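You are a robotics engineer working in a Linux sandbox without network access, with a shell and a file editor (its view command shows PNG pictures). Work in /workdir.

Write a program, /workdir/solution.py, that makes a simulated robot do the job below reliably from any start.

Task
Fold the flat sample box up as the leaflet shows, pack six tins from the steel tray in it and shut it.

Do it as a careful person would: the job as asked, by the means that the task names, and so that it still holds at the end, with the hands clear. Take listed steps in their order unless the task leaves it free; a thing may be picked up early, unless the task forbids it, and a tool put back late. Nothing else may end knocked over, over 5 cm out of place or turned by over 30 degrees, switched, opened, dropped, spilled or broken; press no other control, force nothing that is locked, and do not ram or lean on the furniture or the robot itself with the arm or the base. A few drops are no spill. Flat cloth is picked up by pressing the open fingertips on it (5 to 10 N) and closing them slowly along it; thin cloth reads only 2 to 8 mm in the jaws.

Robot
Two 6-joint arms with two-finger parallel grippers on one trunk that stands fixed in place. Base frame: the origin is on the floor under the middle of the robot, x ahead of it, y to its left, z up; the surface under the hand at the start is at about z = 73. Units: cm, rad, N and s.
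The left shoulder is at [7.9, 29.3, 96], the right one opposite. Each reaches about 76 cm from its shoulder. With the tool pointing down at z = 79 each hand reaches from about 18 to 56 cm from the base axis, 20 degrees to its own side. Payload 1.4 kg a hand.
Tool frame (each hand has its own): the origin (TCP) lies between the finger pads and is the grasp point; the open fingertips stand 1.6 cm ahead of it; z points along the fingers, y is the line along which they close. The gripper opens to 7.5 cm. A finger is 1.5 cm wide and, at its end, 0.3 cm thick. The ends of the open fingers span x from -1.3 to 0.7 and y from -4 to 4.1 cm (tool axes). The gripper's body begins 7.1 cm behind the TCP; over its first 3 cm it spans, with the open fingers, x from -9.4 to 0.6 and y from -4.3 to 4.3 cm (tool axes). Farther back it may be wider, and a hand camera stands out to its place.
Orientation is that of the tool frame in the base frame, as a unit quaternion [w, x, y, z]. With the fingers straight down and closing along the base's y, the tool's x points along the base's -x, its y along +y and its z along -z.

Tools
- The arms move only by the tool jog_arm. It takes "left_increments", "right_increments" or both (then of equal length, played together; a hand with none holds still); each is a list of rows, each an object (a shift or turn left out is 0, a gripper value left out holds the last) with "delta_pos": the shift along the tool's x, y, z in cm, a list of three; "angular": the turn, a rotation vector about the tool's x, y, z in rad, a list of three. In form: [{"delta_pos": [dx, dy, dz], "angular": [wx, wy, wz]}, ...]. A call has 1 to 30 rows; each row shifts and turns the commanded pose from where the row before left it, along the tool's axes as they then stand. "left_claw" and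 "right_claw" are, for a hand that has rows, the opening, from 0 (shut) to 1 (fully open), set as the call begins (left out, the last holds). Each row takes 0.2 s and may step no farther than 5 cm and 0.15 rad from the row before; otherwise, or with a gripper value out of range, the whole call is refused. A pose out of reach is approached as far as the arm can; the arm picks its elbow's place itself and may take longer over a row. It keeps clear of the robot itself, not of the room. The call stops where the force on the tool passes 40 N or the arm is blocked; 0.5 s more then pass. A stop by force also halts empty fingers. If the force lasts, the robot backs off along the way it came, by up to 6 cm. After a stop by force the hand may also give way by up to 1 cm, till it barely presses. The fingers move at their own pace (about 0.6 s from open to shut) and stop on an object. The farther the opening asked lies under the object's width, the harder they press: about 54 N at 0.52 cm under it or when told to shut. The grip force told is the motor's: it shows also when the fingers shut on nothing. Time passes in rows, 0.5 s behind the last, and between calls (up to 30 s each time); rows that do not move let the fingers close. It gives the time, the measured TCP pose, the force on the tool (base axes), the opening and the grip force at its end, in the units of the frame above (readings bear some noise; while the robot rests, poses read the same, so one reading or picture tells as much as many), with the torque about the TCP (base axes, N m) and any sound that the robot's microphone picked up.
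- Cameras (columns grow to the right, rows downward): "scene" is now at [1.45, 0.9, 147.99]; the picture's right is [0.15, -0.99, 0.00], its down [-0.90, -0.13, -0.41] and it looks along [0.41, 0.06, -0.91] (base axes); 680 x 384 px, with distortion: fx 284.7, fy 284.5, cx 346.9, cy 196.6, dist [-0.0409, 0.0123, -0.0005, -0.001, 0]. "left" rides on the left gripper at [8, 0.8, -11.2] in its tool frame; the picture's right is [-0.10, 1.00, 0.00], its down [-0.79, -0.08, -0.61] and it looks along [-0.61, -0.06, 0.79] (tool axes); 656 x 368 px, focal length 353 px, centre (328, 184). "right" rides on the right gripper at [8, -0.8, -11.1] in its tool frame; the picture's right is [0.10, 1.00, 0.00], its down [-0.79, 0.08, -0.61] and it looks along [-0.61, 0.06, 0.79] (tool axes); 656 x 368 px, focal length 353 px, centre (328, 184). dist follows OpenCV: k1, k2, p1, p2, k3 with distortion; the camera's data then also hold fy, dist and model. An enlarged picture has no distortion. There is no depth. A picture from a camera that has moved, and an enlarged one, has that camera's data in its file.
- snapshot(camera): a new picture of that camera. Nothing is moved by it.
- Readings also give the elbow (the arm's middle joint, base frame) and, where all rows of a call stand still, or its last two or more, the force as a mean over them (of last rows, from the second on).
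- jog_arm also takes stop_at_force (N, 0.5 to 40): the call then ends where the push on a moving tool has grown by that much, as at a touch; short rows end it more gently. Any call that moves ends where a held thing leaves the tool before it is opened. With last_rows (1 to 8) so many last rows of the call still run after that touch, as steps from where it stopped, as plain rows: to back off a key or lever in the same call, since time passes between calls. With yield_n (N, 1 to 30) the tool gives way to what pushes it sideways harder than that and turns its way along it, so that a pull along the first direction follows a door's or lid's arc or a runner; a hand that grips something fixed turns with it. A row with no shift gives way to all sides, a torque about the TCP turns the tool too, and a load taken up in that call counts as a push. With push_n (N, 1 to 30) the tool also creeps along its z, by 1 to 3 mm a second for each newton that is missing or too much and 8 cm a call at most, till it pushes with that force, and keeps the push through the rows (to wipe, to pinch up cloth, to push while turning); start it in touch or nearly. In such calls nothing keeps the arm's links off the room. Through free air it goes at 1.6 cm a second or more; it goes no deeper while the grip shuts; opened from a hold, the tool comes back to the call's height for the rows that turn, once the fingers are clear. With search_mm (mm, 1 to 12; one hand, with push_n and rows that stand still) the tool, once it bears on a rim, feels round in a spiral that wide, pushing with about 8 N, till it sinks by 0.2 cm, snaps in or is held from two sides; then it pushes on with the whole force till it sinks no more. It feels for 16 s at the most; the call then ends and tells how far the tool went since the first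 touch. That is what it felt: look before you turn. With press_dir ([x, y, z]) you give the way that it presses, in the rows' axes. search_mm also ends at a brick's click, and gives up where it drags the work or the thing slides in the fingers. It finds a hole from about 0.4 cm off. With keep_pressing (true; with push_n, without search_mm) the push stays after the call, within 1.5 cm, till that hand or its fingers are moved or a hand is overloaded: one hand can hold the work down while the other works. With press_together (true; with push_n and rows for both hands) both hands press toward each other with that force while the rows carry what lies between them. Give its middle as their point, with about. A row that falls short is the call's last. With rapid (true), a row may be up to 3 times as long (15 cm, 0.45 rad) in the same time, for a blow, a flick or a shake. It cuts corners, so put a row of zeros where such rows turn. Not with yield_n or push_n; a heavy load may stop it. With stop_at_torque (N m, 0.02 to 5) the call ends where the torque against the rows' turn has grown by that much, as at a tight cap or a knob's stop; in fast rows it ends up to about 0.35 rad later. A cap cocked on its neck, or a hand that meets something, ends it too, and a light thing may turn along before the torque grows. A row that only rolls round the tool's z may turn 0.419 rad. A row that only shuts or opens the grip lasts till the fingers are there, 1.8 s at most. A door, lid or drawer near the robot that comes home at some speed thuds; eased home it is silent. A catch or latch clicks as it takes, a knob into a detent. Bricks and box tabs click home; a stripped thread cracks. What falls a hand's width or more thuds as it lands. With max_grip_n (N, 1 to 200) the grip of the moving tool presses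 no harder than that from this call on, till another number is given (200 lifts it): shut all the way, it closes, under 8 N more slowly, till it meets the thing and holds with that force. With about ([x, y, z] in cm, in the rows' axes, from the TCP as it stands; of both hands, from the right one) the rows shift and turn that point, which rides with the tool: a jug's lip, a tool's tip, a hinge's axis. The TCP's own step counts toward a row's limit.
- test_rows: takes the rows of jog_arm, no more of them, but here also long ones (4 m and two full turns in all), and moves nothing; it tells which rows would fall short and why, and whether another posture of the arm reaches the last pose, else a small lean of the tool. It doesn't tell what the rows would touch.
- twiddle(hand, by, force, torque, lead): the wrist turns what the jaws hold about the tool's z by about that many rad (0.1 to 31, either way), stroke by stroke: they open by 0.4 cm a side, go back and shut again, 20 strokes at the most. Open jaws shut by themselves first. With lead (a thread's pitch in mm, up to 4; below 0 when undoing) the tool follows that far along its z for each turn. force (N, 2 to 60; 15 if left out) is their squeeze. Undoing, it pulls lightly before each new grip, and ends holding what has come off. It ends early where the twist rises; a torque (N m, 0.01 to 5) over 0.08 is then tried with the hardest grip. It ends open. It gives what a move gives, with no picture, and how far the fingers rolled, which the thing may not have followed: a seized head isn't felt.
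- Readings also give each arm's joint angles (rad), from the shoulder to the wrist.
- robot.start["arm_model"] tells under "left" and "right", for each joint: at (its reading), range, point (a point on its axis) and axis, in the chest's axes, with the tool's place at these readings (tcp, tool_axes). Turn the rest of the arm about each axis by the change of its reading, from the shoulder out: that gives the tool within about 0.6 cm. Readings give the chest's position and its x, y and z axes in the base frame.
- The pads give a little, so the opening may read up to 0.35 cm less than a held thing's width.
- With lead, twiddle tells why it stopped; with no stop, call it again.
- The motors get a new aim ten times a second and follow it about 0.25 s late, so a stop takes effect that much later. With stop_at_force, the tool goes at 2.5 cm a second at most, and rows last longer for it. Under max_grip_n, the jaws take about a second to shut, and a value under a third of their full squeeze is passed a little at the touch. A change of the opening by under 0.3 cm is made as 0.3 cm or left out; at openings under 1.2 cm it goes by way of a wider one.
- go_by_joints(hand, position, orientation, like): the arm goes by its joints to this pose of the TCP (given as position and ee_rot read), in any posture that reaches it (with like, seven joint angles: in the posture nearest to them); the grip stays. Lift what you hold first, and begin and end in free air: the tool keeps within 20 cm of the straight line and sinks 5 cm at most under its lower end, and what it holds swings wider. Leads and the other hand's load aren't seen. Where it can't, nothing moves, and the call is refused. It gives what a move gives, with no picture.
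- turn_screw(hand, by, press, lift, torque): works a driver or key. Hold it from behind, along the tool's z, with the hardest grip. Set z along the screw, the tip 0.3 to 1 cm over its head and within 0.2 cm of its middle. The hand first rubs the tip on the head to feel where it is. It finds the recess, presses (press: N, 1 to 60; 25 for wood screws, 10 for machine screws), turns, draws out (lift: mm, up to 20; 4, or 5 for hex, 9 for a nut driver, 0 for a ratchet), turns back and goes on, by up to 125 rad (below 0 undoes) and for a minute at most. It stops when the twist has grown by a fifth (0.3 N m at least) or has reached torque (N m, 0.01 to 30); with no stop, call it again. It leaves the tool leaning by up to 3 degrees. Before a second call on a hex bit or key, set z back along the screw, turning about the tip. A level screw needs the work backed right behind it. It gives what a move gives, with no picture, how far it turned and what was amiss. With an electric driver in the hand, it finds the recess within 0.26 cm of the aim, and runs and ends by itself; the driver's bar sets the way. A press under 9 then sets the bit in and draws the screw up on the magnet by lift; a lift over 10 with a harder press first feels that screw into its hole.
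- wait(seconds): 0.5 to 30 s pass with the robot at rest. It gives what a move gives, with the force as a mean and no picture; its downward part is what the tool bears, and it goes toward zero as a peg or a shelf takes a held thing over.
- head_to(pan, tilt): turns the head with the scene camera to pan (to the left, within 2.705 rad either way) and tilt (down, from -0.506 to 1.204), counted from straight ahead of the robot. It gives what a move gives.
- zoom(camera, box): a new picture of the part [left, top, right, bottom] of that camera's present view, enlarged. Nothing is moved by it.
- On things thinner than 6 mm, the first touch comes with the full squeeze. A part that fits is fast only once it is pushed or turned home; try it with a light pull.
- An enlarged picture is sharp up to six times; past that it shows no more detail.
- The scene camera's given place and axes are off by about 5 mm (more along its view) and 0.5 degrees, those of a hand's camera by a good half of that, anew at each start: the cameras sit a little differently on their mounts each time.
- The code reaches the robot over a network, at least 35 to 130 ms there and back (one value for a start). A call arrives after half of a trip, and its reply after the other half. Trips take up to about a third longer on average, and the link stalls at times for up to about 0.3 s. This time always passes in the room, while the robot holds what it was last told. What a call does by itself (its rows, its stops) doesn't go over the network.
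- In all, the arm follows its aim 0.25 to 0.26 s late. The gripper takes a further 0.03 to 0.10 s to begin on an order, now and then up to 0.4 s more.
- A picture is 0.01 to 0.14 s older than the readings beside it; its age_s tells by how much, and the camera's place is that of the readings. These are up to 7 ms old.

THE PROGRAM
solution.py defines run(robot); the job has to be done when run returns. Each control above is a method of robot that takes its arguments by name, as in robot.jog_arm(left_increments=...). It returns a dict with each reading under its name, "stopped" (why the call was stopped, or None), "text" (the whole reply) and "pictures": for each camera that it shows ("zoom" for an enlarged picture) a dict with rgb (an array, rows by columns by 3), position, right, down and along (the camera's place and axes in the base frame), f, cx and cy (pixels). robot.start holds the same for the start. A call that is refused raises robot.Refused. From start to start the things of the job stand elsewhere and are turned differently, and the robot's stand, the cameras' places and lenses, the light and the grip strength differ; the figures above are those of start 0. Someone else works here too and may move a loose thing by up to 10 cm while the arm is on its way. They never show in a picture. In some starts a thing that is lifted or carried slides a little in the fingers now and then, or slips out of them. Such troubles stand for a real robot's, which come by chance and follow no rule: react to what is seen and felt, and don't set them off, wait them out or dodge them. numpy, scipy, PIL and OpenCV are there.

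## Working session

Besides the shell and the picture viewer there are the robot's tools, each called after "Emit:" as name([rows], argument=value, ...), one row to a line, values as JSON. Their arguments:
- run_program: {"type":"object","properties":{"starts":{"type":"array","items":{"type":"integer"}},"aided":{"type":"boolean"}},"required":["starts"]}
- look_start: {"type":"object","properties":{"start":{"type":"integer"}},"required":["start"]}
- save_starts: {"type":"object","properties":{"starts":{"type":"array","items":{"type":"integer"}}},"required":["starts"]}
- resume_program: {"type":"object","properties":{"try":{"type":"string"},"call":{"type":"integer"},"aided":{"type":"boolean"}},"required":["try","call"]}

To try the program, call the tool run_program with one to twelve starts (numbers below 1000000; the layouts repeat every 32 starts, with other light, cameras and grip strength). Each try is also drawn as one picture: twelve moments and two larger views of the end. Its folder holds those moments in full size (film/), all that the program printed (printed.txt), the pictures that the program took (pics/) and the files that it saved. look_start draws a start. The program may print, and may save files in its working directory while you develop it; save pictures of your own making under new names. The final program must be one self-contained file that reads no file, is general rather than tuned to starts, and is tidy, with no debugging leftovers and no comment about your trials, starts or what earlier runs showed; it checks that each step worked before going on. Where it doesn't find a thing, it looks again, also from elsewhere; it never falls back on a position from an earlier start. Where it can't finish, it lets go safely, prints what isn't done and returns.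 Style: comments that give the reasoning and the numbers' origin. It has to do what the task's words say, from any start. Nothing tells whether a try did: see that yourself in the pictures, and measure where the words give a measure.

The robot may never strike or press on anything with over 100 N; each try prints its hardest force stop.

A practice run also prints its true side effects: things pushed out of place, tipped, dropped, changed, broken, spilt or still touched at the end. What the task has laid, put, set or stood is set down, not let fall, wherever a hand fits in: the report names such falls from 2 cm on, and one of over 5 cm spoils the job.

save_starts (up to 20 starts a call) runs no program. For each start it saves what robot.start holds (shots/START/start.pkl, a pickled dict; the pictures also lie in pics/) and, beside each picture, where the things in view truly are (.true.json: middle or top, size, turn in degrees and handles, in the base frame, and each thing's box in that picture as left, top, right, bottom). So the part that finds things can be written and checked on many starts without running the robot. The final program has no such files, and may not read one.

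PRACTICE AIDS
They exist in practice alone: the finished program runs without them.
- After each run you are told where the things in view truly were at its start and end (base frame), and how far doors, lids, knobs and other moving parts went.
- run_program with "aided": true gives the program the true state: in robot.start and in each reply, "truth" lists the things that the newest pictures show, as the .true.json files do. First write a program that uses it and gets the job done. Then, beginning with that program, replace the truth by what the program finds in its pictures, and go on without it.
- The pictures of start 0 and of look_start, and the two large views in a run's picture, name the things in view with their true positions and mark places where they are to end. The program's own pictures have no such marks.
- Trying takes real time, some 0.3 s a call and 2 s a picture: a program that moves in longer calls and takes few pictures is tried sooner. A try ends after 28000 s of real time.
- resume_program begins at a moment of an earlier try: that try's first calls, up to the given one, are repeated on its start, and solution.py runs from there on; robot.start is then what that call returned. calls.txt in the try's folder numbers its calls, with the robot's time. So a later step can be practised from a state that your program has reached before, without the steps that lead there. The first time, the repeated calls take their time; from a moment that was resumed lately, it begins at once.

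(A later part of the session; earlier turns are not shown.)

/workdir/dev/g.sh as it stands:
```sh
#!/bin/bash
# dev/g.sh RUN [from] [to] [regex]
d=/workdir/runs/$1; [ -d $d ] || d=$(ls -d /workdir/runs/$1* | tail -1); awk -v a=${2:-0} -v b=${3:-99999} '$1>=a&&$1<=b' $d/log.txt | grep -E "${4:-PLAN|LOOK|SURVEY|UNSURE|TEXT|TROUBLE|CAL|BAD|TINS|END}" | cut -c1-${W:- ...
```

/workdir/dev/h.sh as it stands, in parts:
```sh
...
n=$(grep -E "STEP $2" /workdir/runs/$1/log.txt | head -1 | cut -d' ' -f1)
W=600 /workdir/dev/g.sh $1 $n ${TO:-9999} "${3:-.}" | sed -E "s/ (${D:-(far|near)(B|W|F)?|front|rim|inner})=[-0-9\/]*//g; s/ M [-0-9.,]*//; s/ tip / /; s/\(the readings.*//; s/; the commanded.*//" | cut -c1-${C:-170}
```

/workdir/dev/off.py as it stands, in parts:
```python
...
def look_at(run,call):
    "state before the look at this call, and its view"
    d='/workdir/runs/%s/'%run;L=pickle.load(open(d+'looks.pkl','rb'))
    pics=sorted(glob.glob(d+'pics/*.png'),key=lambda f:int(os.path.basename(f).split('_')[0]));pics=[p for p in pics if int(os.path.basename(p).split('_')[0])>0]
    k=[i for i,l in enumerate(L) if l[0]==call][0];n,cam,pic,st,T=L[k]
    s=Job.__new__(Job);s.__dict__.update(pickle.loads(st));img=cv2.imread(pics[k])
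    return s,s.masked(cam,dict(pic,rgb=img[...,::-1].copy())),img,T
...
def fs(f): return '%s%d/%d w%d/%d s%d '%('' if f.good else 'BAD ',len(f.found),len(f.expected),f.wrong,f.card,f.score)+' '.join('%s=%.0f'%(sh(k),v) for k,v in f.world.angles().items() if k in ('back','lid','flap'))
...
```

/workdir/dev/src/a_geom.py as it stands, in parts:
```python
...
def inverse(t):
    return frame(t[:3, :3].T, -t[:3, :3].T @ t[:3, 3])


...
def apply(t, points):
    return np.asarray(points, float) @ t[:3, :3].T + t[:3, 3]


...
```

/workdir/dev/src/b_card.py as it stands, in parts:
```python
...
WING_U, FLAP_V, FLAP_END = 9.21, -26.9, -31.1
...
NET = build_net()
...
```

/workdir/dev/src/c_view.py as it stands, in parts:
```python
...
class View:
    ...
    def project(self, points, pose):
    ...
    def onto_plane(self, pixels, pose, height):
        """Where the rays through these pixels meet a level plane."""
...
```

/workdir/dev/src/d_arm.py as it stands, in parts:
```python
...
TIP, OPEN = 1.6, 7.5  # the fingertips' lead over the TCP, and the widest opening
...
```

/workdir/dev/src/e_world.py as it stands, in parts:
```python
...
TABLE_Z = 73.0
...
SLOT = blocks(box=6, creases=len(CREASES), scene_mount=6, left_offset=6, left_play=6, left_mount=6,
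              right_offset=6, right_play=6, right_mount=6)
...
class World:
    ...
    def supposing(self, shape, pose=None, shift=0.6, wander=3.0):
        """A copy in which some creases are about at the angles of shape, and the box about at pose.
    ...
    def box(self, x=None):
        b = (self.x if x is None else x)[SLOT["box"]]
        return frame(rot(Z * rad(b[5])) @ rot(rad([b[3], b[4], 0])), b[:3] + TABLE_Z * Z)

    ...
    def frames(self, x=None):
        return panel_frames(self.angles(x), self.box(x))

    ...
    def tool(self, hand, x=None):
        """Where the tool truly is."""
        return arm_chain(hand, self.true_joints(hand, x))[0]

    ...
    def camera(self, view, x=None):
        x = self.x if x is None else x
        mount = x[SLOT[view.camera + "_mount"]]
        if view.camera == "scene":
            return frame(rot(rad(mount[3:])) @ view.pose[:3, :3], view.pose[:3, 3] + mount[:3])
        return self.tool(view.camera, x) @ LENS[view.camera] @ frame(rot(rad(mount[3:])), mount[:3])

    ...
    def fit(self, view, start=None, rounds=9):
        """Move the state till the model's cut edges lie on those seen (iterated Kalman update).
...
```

View /workdir/dev/o.png

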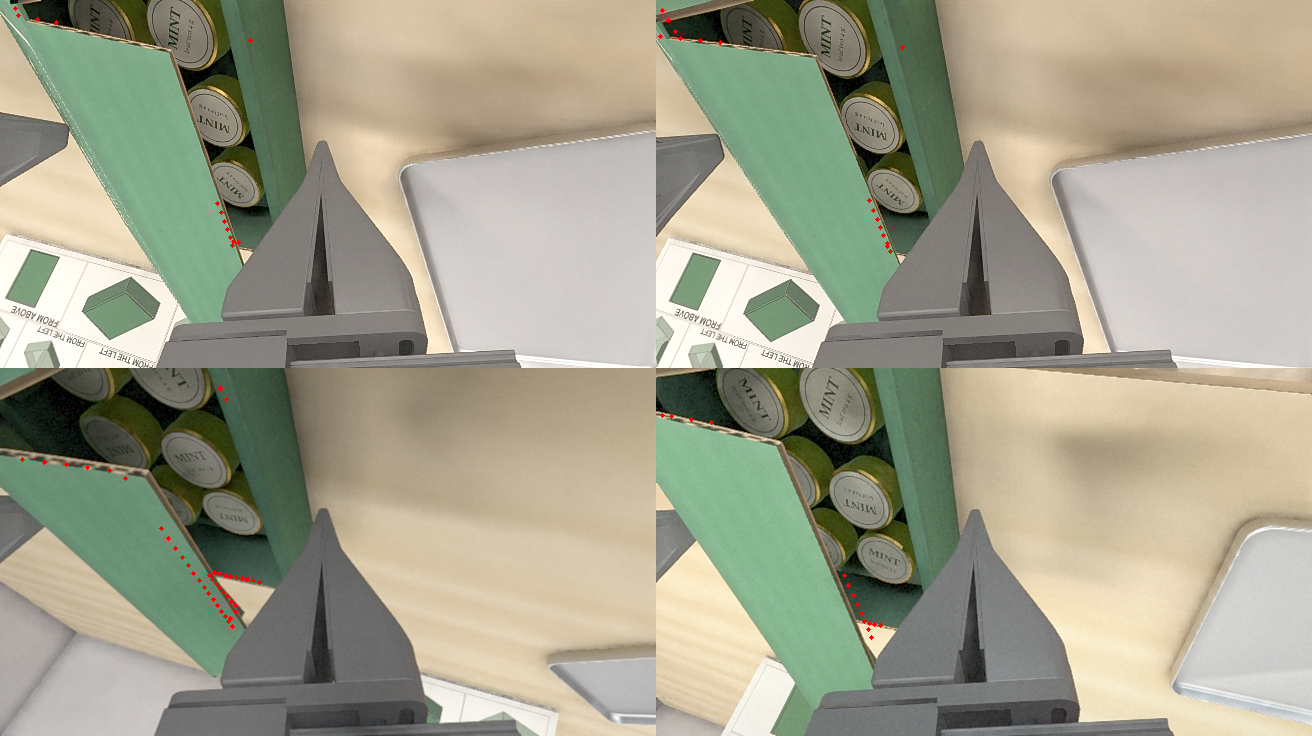

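```bash
cd /workdir; sed -n 1,144p dev/src/c_view.py | sed -n 60,144p; sed -n 150,226p dev/src/e_world.py; grep -n "def check" -A28 dev/src/g_eyes.py
```

```text
        """Mark the picture of a convex body, given by its corners, as not telling anything."""
        local = apply(inverse(pose), points)
        if (local[:, 2] > 1).sum() >= 3:
            hull = cv2.convexHull(self.project(points[local[:, 2] > 1], pose).astype(np.int32))
            cv2.fillConvexPoly(self.hidden, hull, 1)
            cv2.polylines(self.hidden, [hull], True, 1, 2 * grow)


GREEN = 0.09  # between the card's 0.2 and the 0.04 that a colour cast gives to grey


def first_panel_hit(frames, eye, targets):
    """For rays from the eye through the targets: the nearest panel's share of the way (inf: none)."""
    nearest = np.full(len(targets), np.inf)
    for name, panel in NET.items():
        back = inverse(frames[name])
        start, rays = apply(back, eye), (targets - eye) @ back[:3, :3].T
        face = CARD if start[2] > CARD / 2 else 0.0
        share = (face - start[2]) / np.where(np.abs(rays[:, 2]) < 1e-9, 1e-9, rays[:, 2])
        hit = (share > 0) & (panel.outside(start + share[:, None] * rays) < 0)
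        nearest = np.where(hit, np.minimum(nearest, share), nearest)
    return nearest


def place_cuts(frames, index):
    stack = np.array([frames[name] for name in NET])[CUT_PANEL[index]]
    turn = stack[:, :3, :3]
    return [np.einsum("nij,nj->ni", turn, CUT_POINT[index]) + stack[:, :3, 3],
            np.einsum("nij,nj->ni", turn, CUT_OUT[index]), np.einsum("nij,nj->ni", turn, CUT_FACE[index])]


def visible_cuts(view, pose, frames):
    """The cut edges at which this view should show green turning into something else.

    Gives their indices, pixels and outward directions in the picture. The cut
    itself is brown, so an edge shows against other card too if the cut faces the eye.
    """
    index = np.arange(len(CUT_PANEL))
    points, out, face = place_cuts(frames, index)
    eye = pose[:3, 3]
    sight = unit(eye - points)
    pixels = view.project(points, pose)
    keep = (np.sum(face * sight, 1) > 0.12) & view.shows(pixels)
    index, points, out, face, sight, pixels = (a[keep] for a in (index, points, out, face, sight, pixels))
    along = unit(view.project(points + 0.05 * np.cross(out, face), pose) - pixels + 1e-9)
    normal = np.column_stack([along[:, 1], -along[:, 0]])
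    normal *= np.sign(np.sum(normal * (view.project(points + 0.05 * out, pose) - pixels), 1))[:, None]
    distance = np.linalg.norm(eye - points, axis=1)
    pixel_size = distance / view.focal[0]
    unblocked = first_panel_hit(frames, eye, points - 0.1 * out) > 1 - 0.25 / distance
    cut_shows = CARD * np.sum(out * sight, 1) > 1.6 * pixel_size
    beside = points + (normal @ pose[:3, :2].T) * np.maximum(3 * pixel_size, 0.12)[:, None]
    on_table = np.isinf(first_panel_hit(frames, eye, beside))
    keep = unblocked & (cut_shows | on_table)
    return index[keep], pixels[keep], normal[keep]


def edge_strength(view, pixels, normal, reach):
    """Along each normal, at every pixel within reach: how clearly green ends there (0 to 1)."""
    steps = np.arange(-reach - 3, reach + 4)
    line = pixels[:, None] + steps[None, :, None] * normal[:, None]
    excess, level = view.sample(view.excess, line), view.sample(view.level, line)
    inner = (excess[:, :-6] + excess[:, 1:-5]) / (level[:, :-6] + level[:, 1:-5])
    fall = (excess[:, 2:-4] - excess[:, 4:-2]) / np.minimum(level[:, 1:-5], 400)
    outer = np.minimum(excess[:, 4:-2] / level[:, 4:-2], excess[:, 5:-1] / level[:, 5:-1])
    good = (inner > GREEN) & (outer < 0.7 * inner) & view.shows(line[:, 1:-5]) & view.shows(line[:, 5:-1])
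    return np.where(good, np.maximum(fall, 0), 0.0)


def find_edges(view, pixels, normal, reach):
    """The nearest clear end of the green along each normal, each within its reach: pixels, or nan."""
    if not len(pixels):
        return np.zeros(0)
    widest = int(np.ceil(reach.max())) + 1
    strength = edge_strength(view, pixels, normal, widest)
    peak = (strength[:, 1:-1] >= strength[:, :-2]) & (strength[:, 1:-1] >= strength[:, 2:]) & (strength[:, 1:-1] > 0.035)
    offsets = np.arange(-widest + 1, widest)
    share = np.abs(offsets) / reach[:, None]
    merit = np.where(peak & (share <= 1), np.minimum(strength[:, 1:-1], 0.1) * np.exp(-2 * share ** 2), 0)
    best = merit.argmax(1)
    rows = np.arange(len(best))
    a, b, c = strength[rows, best], strength[rows, best + 1], strength[rows, best + 2]
    fine = np.where((a > 0) & (c > 0), 0.5 * (a - c) / np.minimum(a - 2 * b + c, -1e-6), 0)
    return np.where(merit.max(1) > 0, offsets[best] + fine, np.nan)
        return self.tool(view.camera, x) @ LENS[view.camera] @ frame(rot(rad(mount[3:])), mount[:3])

    def view(self, camera, picture):
        """A picture taken at the last readings, with the arms masked out."""
        view = View(camera, picture)
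        pose = self.camera(view)
        for hand in HANDS:
            pieces = arm_pieces(hand, self.true_joints(hand), self.opening[hand])
            for piece in pieces[:5] if hand == camera else pieces:
                view.hide(piece, pose, grow=12 if hand == camera else 3)
        return view

    def edge_slopes(self, view, x, index, normal):
        """Pixels of these edge points, and how they move along their normals with the state."""
        frames, pose = self.frames(x), self.camera(view, x)
        points = place_cuts(frames, index)[0]
        pixels = view.project(points, pose)
        pull = np.column_stack([np.sum((view.project(points + 0.01 * e, pose) - pixels) * normal, 1) / 0.01 for e in (X, Y, Z)])
        wrench = np.hstack([pull, np.cross(points, pull)])
        slope = np.zeros((len(index), len(x)))
        slope[:, SLOT["box"]] = wrench @ twists(self.box, x, SLOT["box"])
        for name in CREASES:
            axis = rad(frames[name][:3, :3] @ NET[name].axis)
            twist = np.r_[np.cross(apply(frames[name], NET[name].pivot), axis), axis]
            slope[:, SLOT[name][0]] = (wrench @ twist) * CARRIED[name][CUT_PANEL[index]]
        slots = np.concatenate([SLOT[key] for key in SLOT if key.startswith(view.camera + "_")])
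        slope[:, slots] = -wrench @ twists(lambda at: self.camera(view, at), x, slots)
        return pixels, slope

    def silhouette(self, view):
        """The area (square cm) of card that this view should show, and that over which its green says otherwise."""
        pose, frames = self.camera(view), self.frames()
        pixels = np.mgrid[4:view.size[0]:8, 4:view.size[1]:8].reshape(2, -1).T
        pixels = pixels[view.shows(pixels)]
        if not len(pixels):
            return 0.0, 0.0
        table = view.onto_plane(pixels, pose, TABLE_Z)
        share = first_panel_hit(frames, pose[:3, 3], table)
        card = np.isfinite(share)
        beside = np.all(np.abs(apply(inverse(frames["floor"]), table)[:, :2] - [0, -6.5]) < [19, 30], 1)
        area = (8 * np.minimum(share, 1) * ((table - pose[:3, 3]) @ pose[:3, 2]) / view.focal[0]) ** 2
        # The lid's outside bears gold print, so card counts as missing only where no green is close by.
        green = view.green(pixels + 4.5 * np.array([*product((0, 1, -1), repeat=2)])[:, None])
        return area[card].sum(), area[np.where(card, ~green.any(0), beside & green[0])].sum()

    def fit(self, view, start=None, rounds=9):
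        """Move the state till the model's cut edges lie on those seen (iterated Kalman update).

        Each edge is looked for only as far off as the state's doubt allows, and
        counts the less the farther it lies from what the others say.
        """
        x = (self.x if start is None else start).copy()
        prior = np.linalg.inv(self.cov)
        cov = self.cov
        for turn in range(rounds):
            expected, _, normal = visible_cuts(view, self.camera(view, x), self.frames(x))
            pixels, slope = self.edge_slopes(view, x, expected, normal)
            reach = np.clip(2.5 * np.sqrt(np.sum(slope @ cov * slope, 1)) + 2.5, 3, 45)
            offset = find_edges(view, pixels, normal, reach)
            index, offset, slope, reach = (a[~np.isnan(offset)] for a in (expected, offset, slope, reach))
            step = np.zeros(len(x))
            for scale in (1.0, 0.6, 0.4, 0.3, 0.25):
                # Neighbouring points share their errors, hence a noise of as much as 1.8 pixels.
                trust = (1 + ((slope @ step - offset) / (scale * reach)) ** 2) ** (-1 if turn < 4 else -2) / 1.8 ** 2
                weight = prior + slope.T @ (slope * trust[:, None])
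                step = np.linalg.solve(weight, prior @ (self.x - x) + slope.T @ (trust * offset))
            x += step
            cov = np.linalg.inv(weight) + self.cov * 0.25 ** (turn + 1) * (turn < rounds - 3)
        world = copy(self)
        world.x, world.cov = x, (cov + cov.T) / 2
        return Fit(world, view, expected, index[np.abs(slope @ step - offset) < 1.5], (x - self.x) @ prior @ (x - self.x))


class Fit:
    """A world fitted to a view, and how well it explains that view."""

    def __init__(self, world, view, expected, found, strain):
58:    def check(self, hand, shapes=({},)):
59-        """Just before a touch: place the box anew by this hand's camera, so that the arm's errors cancel."""
60-        view, box = self.snap(hand), self.world.box()
61-        fit = self.world.supposing(shapes[0], box, 0.6, wander=1.5).fit(view)
62-        if not fit.sure:  # the arm may be farther off than usual, or the box, unless it is held
63-            others = [self.world.supposing(shape, box, shift, wander=1.5) for shift in (0.3, 1.0 if self.held else 2.0) for shape in shapes]
64-            for world in others[:len(shapes)]:
65-                world.doubt(hand + "_play", SLACK)
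66-            fit = max(fit, *(world.fit(view) for world in others), key=lambda fit: (fit.good, fit.score))
67-        if fit.good:
68-            self.world = fit.world
69-            moved, turned = gap_between(box, self.world.box())
70-            if moved > 2.5 or turned > rad(7):
71-                raise Trouble("the box has moved")
72-            return view
73-        # Some views show few edges; then it must do that the green is about where it should be.
74-        card, wrong = self.world.silhouette(view)
75-        if wrong > (0.3 if self.held else 0.15) * card + 6:
76-            raise Trouble("the box is not as it was")
77-        return view
78-
79-    def look(self, hand):
80-        """See what a step has done: by this hand's camera if that leaves no doubt, else by the head's."""
81-        fit, clear = self.weigh(self.snap(hand), [self.world.supposing(shape, self.world.box(), 1.0) for shape in self.shapes])
82-        if fit.good and clear:
83-            self.world, self.shapes = fit.world, [{}]
84-        else:
85-            self.survey()
86-
```

```bash
cd /workdir; cat > dev/t.py <<'EOF'
exec(open('/workdir/dev/off.py').read())
from scipy.optimize import least_squares
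ims=[]
# hand-read pixels: flap's free corner, point on its long edge, crease corner
obs={889:[(175,48),(238,250),(30,20)],932:[(818-656,56),(898-656,262),(668-656,38)],770:[(149,471-368),(243,622-368),(3,450-368)],782:[(781-656,441-368),(872-656,640-368),None]}
for run,call in [('073_start90',889),('073_start90',932),('073_start95',770),('073_start68',782)]:
    s,v,img,T=look_at(run,call)
    img=np.clip(255*(img/255.)**0.6,0,255).astype(np.uint8)
    w0=s.world
    f=w0.supposing({},w0.box(),0.6,wander=1.5).fit(v);w=f.world if f.good else w0
    pose=w.camera(v);fr=w.frames();B=w.box()
    for name,col in (('flap',(0,0,255)),('lid',(255,0,0)),('near wing',(0,255,255)),('rim',(255,255,255)),('front',(255,0,255)),('near',(0,128,255))):
        o=NET[name].outline;p=v.project(apply(fr[name],np.column_stack([o,np.zeros(len(o))])),pose)
        cv2.polylines(img,[p.astype(np.int32)],True,col,1)
    ims.append(img)
    e=apply(inverse(B)@fr['flap'],[[0,FLAP_END,0],[0,FLAP_V,0]])
    print(run,call,fs(f),'edge',e[:,1:].round(1).tolist(),'tipL',apply(inverse(B)@w.tool('left'),TIP*Z).round(1),'tipR',apply(inverse(B)@w.tool('right'),TIP*Z).round(1),'cam',apply(inverse(B),pose[:3,3]).round(1))
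    print('   ',{k:w.x[SLOT[k]].round(2).tolist() for k in SLOT if k.startswith('left')})
    # corner from its ray and the known u
    umin=NET['flap'].outline[NET['flap'].outline[:,1]<FLAP_END+0.01][:,0].min()
    for px in obs[call][:1]:
        q=apply(inverse(B),v.onto_plane(np.array([px],float),pose,TABLE_Z))[0];c=apply(inverse(B),pose[:3,3])
        for u in (umin,-umin): print('   corner at u',u,(c+(u-c[0])/(q[0]-c[0])*(q-c)).round(1))
cv2.imwrite('/workdir/dev/o.png',np.vstack([np.hstack(ims[:2]),np.hstack(ims[2:])]))
EOF
python3 dev/t.py
```

```text
073_start90 889 BAD 11/14 w2/69 s7 back=90 lid=60 flap=46 edge [[8.5, 11.8], [4.5, 12.8]] tipL [-2.3 12.1  8.3] tipR [-2.5 -0.4  9.7] cam [-10.4  16.7  20.6]
    {'left_offset': [2.21, -1.41, 3.03, -7.15, 0.64, -0.85], 'left_play': [0.0, -0.03, -0.01, -0.02, -0.03, -0.01], 'left_mount': [0.11, 0.06, -0.28, -0.53, -0.0, -0.04]}
   corner at u -7.72 [-7.7  9.6 12.4]
   corner at u 7.72 [  7.7 -31.5 -34.4]
073_start90 932 12/18 w5/64 s4 back=90 lid=59 flap=52 edge [[8.6, 11.1], [4.6, 12.6]] tipL [-2.6 12.2  7.7] tipR [-2.6 -0.2  9.7] cam [-10.8  17.1  19.8]
    {'left_offset': [2.2, -1.45, 3.09, -7.18, 0.64, -0.84], 'left_play': [-0.01, -0.01, 0.01, 0.03, -0.01, 0.0], 'left_mount': [0.11, 0.06, -0.28, -0.53, -0.01, -0.05]}
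   corner at u -7.72 [-7.7  8.8 11.2]
   corner at u 7.72 [  7.7 -32.9 -31.8]
073_start95 770 27/39 w11/99 s11 back=88 lid=62 flap=46 edge [[8.7, 11.1], [4.7, 12.3]] tipL [-3.2 12.8  7.7] tipR [-3.   0.1  9.7] cam [-14.5  16.3  17.2]
    {'left_offset': [1.1, -0.18, 0.56, -0.19, 1.13, -2.57], 'left_play': [-0.01, -0.05, -0.04, -0.01, 0.05, -0.0], 'left_mount': [0.15, -0.13, 0.0, -0.46, -0.13, -0.13]}
   corner at u -7.72 [-7.7  8.6 11. ]
   corner at u 7.72 [ 7.7 -8.9 -3.2]
073_start68 782 20/29 w1/79 s12 back=87 lid=59 flap=48 edge [[8.1, 12.1], [4.1, 13.1]] tipL [-2.9 12.2  7.6] tipR [-2.3 -0.5  9.8] cam [-11.1  16.5  19.5]
    {'left_offset': [0.56, -0.22, 0.67, -2.13, 1.02, -3.2], 'left_play': [-0.01, -0.04, -0.02, -0.02, -0.05, 0.03], 'left_mount': [0.23, -0.06, -0.03, 0.13, 0.12, 0.04]}
   corner at u -7.72 [-7.7  8.2 12. ]
   corner at u 7.72 [  7.7 -29.5 -22.1]
```

View /workdir/dev/o.png

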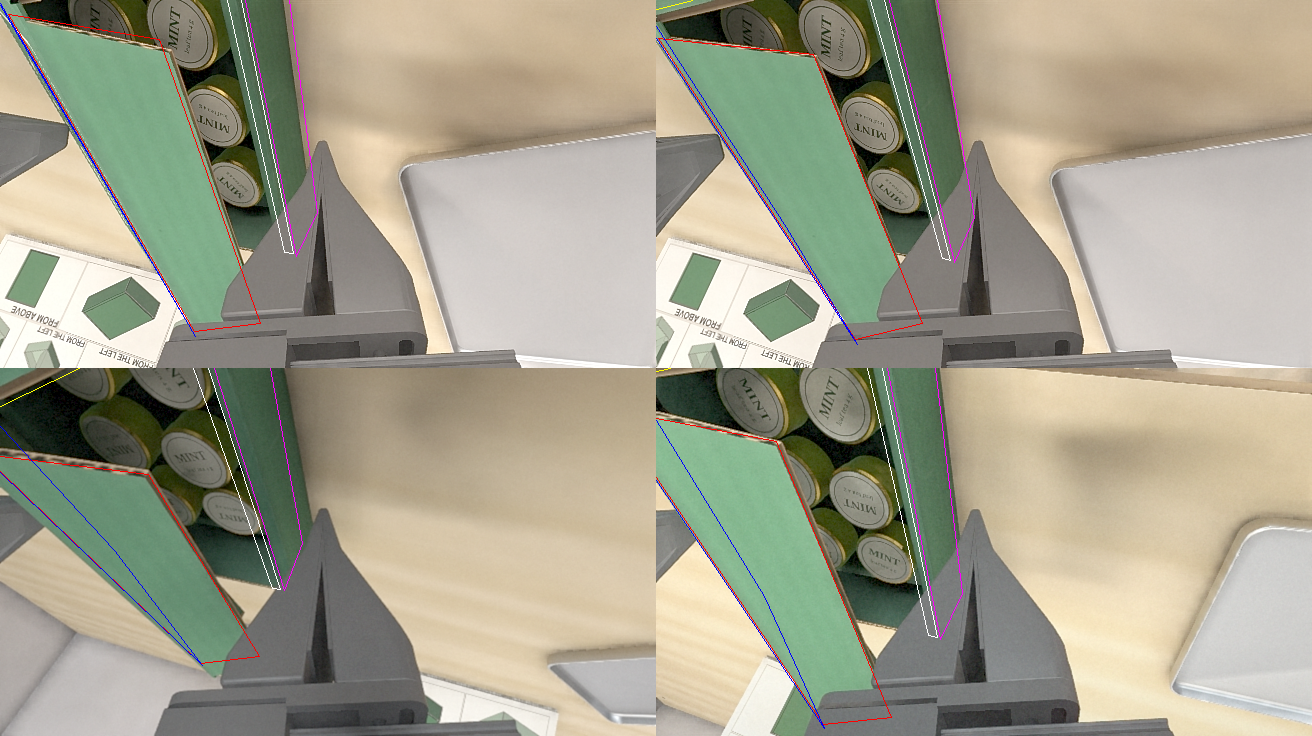

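```bash
cd /workdir; grep -n "TUCK_V =" dev/src_bak_069/*.py; grep -h "lid flap turns" -o runs/069*/*.txt | head -1; W=250 dev/g.sh 073_start91 600 9999 'STEP pack|TROUBLE|PLAN|SURVEY|TINS|TAKEN|SET|UNSURE|SEEN|TEXT' | sed -E 's/ (far|near)(F|B|W)?=[-0-9\/]*//g; s/ (front|rim|inner)=[-0-9\/]*//g; s/\(the readings.*//; s/ real=.*//; s/stand .*loose/loose/' | awk '/STEP pack/{f=1} f' | head -70 | cut -c1-150; cat dev/src/i_tins.py
```

```text
dev/src_bak_069/h_skills.py:35:TUCK_V = 6.2  # the inner wall's face is at 6.8
790 STEP packing the tins t=1226
795 SURVEY  204/221 w0/688 s194 box 43.9,-21.2,3.1  flap=41
796 TINS 6 edge 36.0 tray 58,12,131 loose 6 packed []
796 PLAN 6,-3:r 0,-3:r -6,-3:r 6,3:r 0,3:r -6,3:r
796 PLAN take left 60.4,3.5,74.5 z 0.64,-0.00,-0.77 y 0.00,1.00,0.00
798 SEEN 8 ['-1.20,1.35,-0.07', '4.33,6.35,-0.07']
802 TAKEN 0.29,0.00,1.55
807 PLAN take right 42.0,0.0,74.1 z 0.44,0.16,-0.88 y -0.34,0.94,0.00
810 SEEN 8 ['0.66,-1.24,0.16']
814 TAKEN 0.01,0.00,1.33
814 PLAN set right 5.5,-3.3,1.4 z 0.47,0.06,-0.88 y -0.12,0.99,-0.00
816 SEEN 9 []
821 SET 5.68,-3.28,1.40
821 PLAN take left 61.2,14.3,74.5 z 0.46,-0.08,-0.88 y 0.17,0.98,0.00
824 SEEN 8 ['-1.34,1.36,-0.12', '3.27,-4.09,-0.12']
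828 TAKEN 0.28,0.00,1.60
831 TEXT ['stopped in row 2 (left hand): the force on the tool passed its limit at 48 N 
831 TROUBLE stopped in row 2 (left hand): the force on the tool passed its limit at 48 N 
838 SURVEY  202/221 w0/656 s191 box 43.9,-21.2,3.1  flap=41
840 TINS 5 edge 36.0 tray 43,1,120 loose 4 packed ['5.2,-2.9']
843 SURVEY  193/214 w0/726 s180 box 43.8,-20.9,3.1  flap=41
844 TINS 5 edge 36.0 tray 43,2,120 loose 4 packed ['5.2,-2.9']
847 SURVEY  200/215 w0/640 s191 box 43.8,-21.5,3.2  flap=40
848 TINS 5 edge 36.0 tray 43,1,120 loose 4 packed ['5.2,-2.9']
848 STEP packing the tins t=1315
851 SURVEY  201/222 w0/658 s189 box 43.9,-21.3,3.1  flap=40
852 TINS 5 edge 36.0 tray 43,1,120 loose 4 packed ['5.3,-2.9']
855 SURVEY  194/214 w0/728 s182 box 43.8,-21.0,3.1  flap=39
856 TINS 5 edge 36.0 tray 43,2,120 loose 4 packed ['5.2,-2.9']
859 SURVEY  198/215 w0/640 s188 box 43.7,-21.5,3.2  flap=39
860 TINS 5 edge 35.8 tray 43,1,120 loose 4 packed ['5.2,-2.9']
860 PLAN slide right at -10,0,4 z 0.0,0.0,-1.0 | at -10,0,8 z 0.0,0.0,-1.0 to 42.5,-22.5,6.0
871 SURVEY  202/220 w0/657 s192 box 43.4,-23.3,4.6  flap=39
872 TINS 5 edge 35.8 tray 43,1,120 loose 4 packed ['4.9,-2.8']
875 SURVEY  196/214 w0/727 s186 box 43.2,-22.8,4.6  flap=38
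876 TINS 5 edge 35.8 tray 43,2,120 loose 4 packed ['4.9,-2.8']
879 SURVEY  198/216 w0/640 s187 box 43.2,-23.4,4.7  flap=38
880 TINS 5 edge 35.8 tray 43,1,120 loose 4 packed ['5.0,-2.8']
880 PLAN 0,-3:r -6,-3:r 6,3:r 0,3:r -6,3:r
880 PLAN take right 35.5,5.9,74.5 z 0.00,0.00,-1.00 y 0.17,0.98,0.00
883 SEEN 8 ['0.84,0.46,0.13']
887 TAKEN -0.15,-0.00,1.24
887 PLAN set right -5.5,2.6,1.4 z -0.00,0.00,-1.00 y 0.08,1.00,0.00
889 SEEN 9 []
894 SET -5.51,2.65,1.40
894 PLAN take right 49.8,-3.3,74.5 z 0.26,-0.00,-0.97 y 0.00,1.00,0.00
896 SEEN 8 ['0.72,0.19,0.19']
900 TAKEN 0.08,-0.00,1.24
900 PLAN set right 0.0,2.6,1.4 z 0.21,0.15,-0.97 y -0.58,0.82,0.00
902 SEEN 9 ['5.12,-2.99,0.00']
907 SET 0.00,2.57,1.40
907 PLAN take right 42.3,-0.6,74.5 z 0.00,0.00,-1.00 y -0.94,-0.34,0.00
909 SEEN 8 ['1.12,0.07,0.06']
913 TAKEN -0.32,0.00,1.14
913 PLAN set right 0.0,-3.3,1.4 z -0.00,0.00,-1.00 y -0.09,1.00,0.00
915 SEEN 9 ['0.49,2.88,0.00']
920 SET -0.29,-3.23,1.40
920 PLAN take left 42.1,9.8,74.5 z 0.00,0.00,-1.00 y 0.17,0.98,0.00
924 SEEN 8 ['-0.70,-0.87,-0.01']
928 TAKEN -0.20,-0.00,1.15
933 PLAN take right 39.4,-0.6,74.5 z 0.00,0.00,-1.00 y -0.34,0.94,0.00
936 SEEN 8 ['1.54,-0.35,0.06']
940 TAKEN 0.06,0.00,1.32
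940 PLAN set right -5.5,-3.3,1.4 z -0.00,0.00,-1.00 y -0.09,1.00,0.00
942 SEEN 9 ['4.97,-2.05,0.00', '-5.78,1.94,0.00', '-7.85,9.62,0.00']
947 SET -5.54,-3.27,1.40
951 SURVEY  183/202 w0/551 s172 box 43.1,-22.6,5.3  flap=38
952 TINS 5 edge 35.8 tray 43,1,120 loose 0 packed ['-5.4,2.4', '0.6,2.8', '-5.5,-3.2', '5.0,-2.8', '-0.6,-3.0']
955 SURVEY  179/200 w0/614 s166 box 43.0,-22.3,5.2  flap=38
956 TINS 5 edge 35.8 tray 43,1,120 loose 0 packed ['4.9,-2.8', '0.6,2.8', '-5.4,2.4', '-5.6,-3.2', '-0.6,-3.0']


# ---------------------------------------------------------------- the tins
TIN_OPEN, TIN_LOOSE = 6.6, 5.1  # the opening to take a tin, and to let it go among others
OVER_TINS, OVER_TRAY, OVER_WALLS = 3.3, 5.0, 6.4  # how high a tin is carried, and from where it is looked at


def common_grip(picks, places):
    """The best hand and tilt that are good both to take a tin and to set it down: (merit, (hand, tilt))."""
    return max(((picks[key][0] + places[key][0], key) for key in picks if key in places), default=(-9, None))


def upright(grips):
    """The grips that are tilted least; steeper ones set a tin down a centimetre off its spot."""
    most = max(15, min(abs(tilt) for _, tilt in grips))
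    return {key: grip for key, grip in grips.items() if abs(key[1]) <= most}


class Packer(Hands):
    def tin_grips(self, box, middle, opening, rise):
        """For each hand and tilt about the jaws' line, the best way round to hold a tin here: {(hand, tilt): (merit, pose)}."""
        sprung = {name: self.angle(name) - 12 for name in ("near back ear", "far back ear")}  # they give that much and come back
        stages, grips = [Stage(opening, self.folded(box, **sprung), ("table", "floor"))] * 3, {}
        for tilt in (0, 15, -15, 28, -28, 40, -40):
            turns = np.array([jaw_turn(rot(Z * yaw) @ X, 0, 1, tilt) for yaw in rad(np.arange(0, 360, 10))])
            down = frames_of(turns, middle + (0.3 + abs(tilt) / 200) * Z - turns @ TIN_GRIP)
            poses = np.stack([frame(p=height * Z) @ down for height in (rise, rise / 2, 0)], 1)
            for hand in HANDS:
                # A stretched arm is less true. A negative tilt lowers the camera, which then sees the lid at a slant.
                bend = self.room.reach(hand, poses)[0][..., 2].min(1) - FOREARM_BEND
                cost = np.where(bend > 0.55, 1.5 * np.maximum(0.8 - bend, 0), np.inf) + max(tilt / 100, -tilt / 60)
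                found = self.choose(hand, poses, stages, cost)
                if found:
                    grips[hand, tilt] = found[0], down[found[1]]
        return grips

    def in_box(self, tin):
        return NET["floor"].outside(apply(inverse(self.world.box()), tin)) < 0

    def plan_spots(self, box):
        """The free spots, each with the grips that are good there whichever others are filled; None if one is out of reach."""
        room, places = self.room, []
        packed, loose = room.packed, room.loose
        spots = np.delete(SPOTS, linear_sum_assignment(cdist(np.reshape(packed, (-1, 3)), SPOTS))[1], 0)
        room.loose = [tin for tin in loose if not self.in_box(tin)]
        for k, spot in enumerate(spots):
            room.packed = [*packed, *np.delete(spots, k, 0)]
            places.append(self.tin_grips(box, apply(box, spot), TIN_LOOSE, OVER_WALLS) if all(places) else {})
        room.packed, room.loose = packed, loose
        return all(places) and list(zip(spots, places))

    def tins_near(self, view, middle, reach, rises=(0,)):
        """The tins that a hand's view shows at about this place, nearest first.

        The arm's errors may put their lids higher by these rises (mostly under 0.4 cm); at the right one they look their true size.
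        """
        def search(rise):
            return find_tins(view, self.world.camera(view), middle[2] + rise + TIN_HEIGHT / 2, middle[:2] - reach - 3, [2 * reach + 6] * 2, 0.1)

        weights = [np.exp(max([0] + [score for _, score in search(rise)]) / 0.04 - (rise / 0.4) ** 2 / 2) for rise in rises]
        found = search(np.average(rises, weights=weights))
        return sorted((at for at, score in found if score > CLEAR_LID), key=lambda at: np.linalg.norm(at - middle))

    def opening_for(self, tin):
        return TIN_LOOSE + 0.4 if self.in_box(tin) else TIN_OPEN

    def pick_grips(self, box, tin):
        """The grips to take a tin with. For one that stands badly in the box, the fingers may have to brush the card."""
        for self.room.leniency in (0, 0.5, 1):
            grips = self.tin_grips(box, tin, self.opening_for(tin), OVER_TRAY)
            if grips:
                break
        self.room.leniency = 0
        return grips

    def take_tin(self, tin, hand, pick):
        """Gives the tin's middle in the tool frame."""
        self.park(OTHER[hand])
        self.travel(hand, shifted(pick, OVER_TRAY * Z), self.opening_for(tin))
        seen = self.tins_near(self.snap(hand), tin, 8, (-0.4, 0, 0.4, 0.8, 1.2))
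        # The arm's errors shift all tins alike. One that someone has moved may now stand too close to another.
        shifts = [at - other for at in seen[1:] for other in self.room.loose if other is not tin and np.linalg.norm(at - other) < 2.5]
        allowed = (0.9 if shifts else 2.2) + 0.4 * self.setbacks
        if not seen or np.linalg.norm(seen[0] - tin - np.median(shifts or [0], 0)) > min(allowed, 3):
            raise Trouble("a tin is not where it was")
        pick = shifted(pick, seen[0] - tin)
        self.move(hand, shifted(pick, OVER_TINS * Z), speed=8)
        self.steer({hand: pick})
        if self.force(hand)[2] > 12:
            raise Trouble("a finger came down on something")
        self.set_jaws(hand, 0, 45, rows=5)
        inside = apply(inverse(self.world.tool(hand)), seen[0]) * [1, 0, 1]
        self.room.loose = [other for other in self.room.loose if other is not tin]
        self.carrying[hand] = pick
        self.move(hand, shifted(pick, OVER_TINS * Z), speed=8)
        self.feel_tin(hand)
        return inside

    def feel_tin(self, hand):
        if not -0.7 < self.world.opening[hand] - 2 * TIN_RADIUS < 0.4:
            del self.carrying[hand]
            raise Trouble("the tin is not in the jaws")

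    def carry(self, hand, goal):
        """Take a tin to a pose above the box, level, and no higher than it must go."""
        frames, start = self.world.frames(), self.here(hand)
        poses = np.array([between(start, goal, share) for share in np.linspace(0, 1, 17)])
        tins = poses[:, :3, 3] + poses[:, :3, :3] @ TIN_GRIP
        near_box = NET["floor"].outside(apply(inverse(frames["floor"]), tins)) < 6.5
        poses[:, 2, 3] = np.where(np.maximum.accumulate(near_box), goal[2, 3], start[2, 3])
        stages = [Stage(2 * TIN_RADIUS, frames, other=self.balls(OTHER[hand]))] * len(poses)
        if self.room.spare(hand, poses[None], stages)[0] > 0:
            self.move(hand, poses, speed=16)
        else:
            inward = unit((arm_base(hand) - start[:3, 3]) * [1, 1, 0])
            ends = [shifted(start, (OVER_WALLS - OVER_TINS) * Z + share * inward) for share in (0, 1.5, 3)]
            self.move(hand, max(ends, key=lambda end: min(self.room.reach(hand, end)[1], 0.1)))
            self.travel(hand, goal)
        self.feel_tin(hand)

    def note_packed(self, view):
        """Correct the places of the packed tins that this view shows."""
        box = self.world.box()
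        for at in apply(inverse(box), np.reshape(self.tins_near(view, apply(box, SPOTS.mean(0)), 9), (-1, 3))):
            for k, middle in enumerate(self.room.packed):
                if np.linalg.norm(at - middle) < 1.5:
                    self.room.packed[k] = at

    def set_tin(self, hand, inside, spot, place):
        self.carry(hand, shifted(self.world.box() @ place, OVER_WALLS * Z))
        self.note_packed(self.check(hand))
        for other in self.room.packed:  # give way to a neighbour that stands off its spot
            spot = spot + unit(spot - other) * np.clip(2 * TIN_RADIUS + 0.7 - np.linalg.norm(spot - other), 0, 0.4)
        down = self.world.box() @ shifted(place, spot - apply(place, inside))
        self.move(hand, [shifted(down, OVER_WALLS * Z), shifted(down, OVER_TINS * Z)], speed=8)
        self.steer({hand: shifted(down, 0.8 * Z)})
        if self.force(hand)[2] > 12:
            raise Trouble("the tin came down on something")
        self.steer({hand: shifted(down, -0.2 * Z)}, speed=5)
        self.feel_tin(hand)
        self.room.packed.append(apply(inverse(self.world.box()) @ self.world.tool(hand), inside) * [1, 1, 0] + spot * Z)
        self.set_jaws(hand, TIN_LOOSE, rows=2)
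        del self.carrying[hand]
        self.move(hand, shifted(down, OVER_WALLS * Z), speed=12)

    def put_down(self, hand):
        """Set a tin down outside the box: where it was taken, unless another place has been chosen."""
        pose, here = self.carrying[hand], self.here(hand)
        above = shifted(pose, OVER_TRAY * Z)
        high = max(above[2, 3], here[2, 3], TABLE_Z + OVER_WALLS + 2 if self.in_box(here[:3, 3]) else 0)
        self.move(hand, [shifted(here, (high - here[2, 3]) * Z), shifted(above, (high - above[2, 3]) * Z), shifted(pose, 0.8 * Z)])
        self.steer({hand: shifted(pose, -0.2 * Z)}, speed=5)
        self.set_jaws(hand, TIN_LOOSE + 0.5)
        del self.carrying[hand]
        self.move(hand, above)

    def pass_on(self, tin, picks, places):
        """One hand sets a tin down for the other, if that can then pack it upright. Gives its middle and the grips there."""
        room, outline = self.room, place_cuts(self.world.frames(), slice(None))[0]
        grid = np.array([[x, y, TABLE_Z + TIN_HEIGHT / 2] for x in room.edge + np.arange(6, 27, 3) for y in range(-15, 16, 3)])
        free = [at for at in grid if min(cdist([at], outline).min(), *(slab.distance(at) for slab in room.obstacles())) > 6 and not self.in_box(at)]
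        free += [at for at in ([] if room.tray is None else apply(room.tray, TRAY_SLOTS)) if cdist([at], room.loose).min() > 6]
        for middle in sorted(free, key=lambda at: np.hypot(at[0] - 38, at[1]))[:16]:  # both arms work easily about there
            grips = self.tin_grips(self.world.box(), middle, TIN_OPEN, OVER_TRAY)
            key = common_grip(picks, grips)[1]
            if key and common_grip(grips, upright(places))[1]:
                hand = key[0]
                self.take_tin(tin, hand, picks[key][1])
                self.carry(hand, shifted(grips[key][1], OVER_TRAY * Z))
                self.carrying[hand] = grips[key][1]
                self.put_down(hand)
                self.room.loose.append(middle)
                return middle, grips
        return tin, picks

    def pack(self):
        """Carry the loose tins to the free spots, first any that stands badly in the box, and count them again."""
        self.survey()
        spots = self.arrange(self.plan_spots)
        box, packed = self.world.box(), len(self.room.packed)
        tins = [(tin, self.pick_grips(box, tin)) for tin in self.room.loose]
        tins = sorted((entry for entry in tins if entry[1]), key=lambda entry: not self.in_box(entry[0]))
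        if not tins:
            raise Trouble("no loose tin is within reach")
        merits = [[common_grip(picks, upright(places))[0] for _, places in spots] for _, picks in tins]
        for n, k in zip(*linear_sum_assignment(merits, maximize=True)):
            (tin, picks), (spot, places) = tins[n], spots[k]
            if not common_grip(picks, upright(places))[1]:
                tin, picks = self.pass_on(tin, picks, places)
            key = common_grip(picks, upright(places))[1] or common_grip(picks, places)[1]
            if key:
                self.set_tin(key[0], self.take_tin(tin, key[0], picks[key][1]), spot, inverse(box) @ places[key][1])
                self.setbacks = 0
        if len(self.room.packed) == packed:  # no hand reaches both a tin and a spot, so the box has to come nearer
            self.shift_box(lambda box: any(common_grip(picks, places)[1] for _, places in self.plan_spots(box) or () for _, picks in tins), 100)
        self.survey()
```

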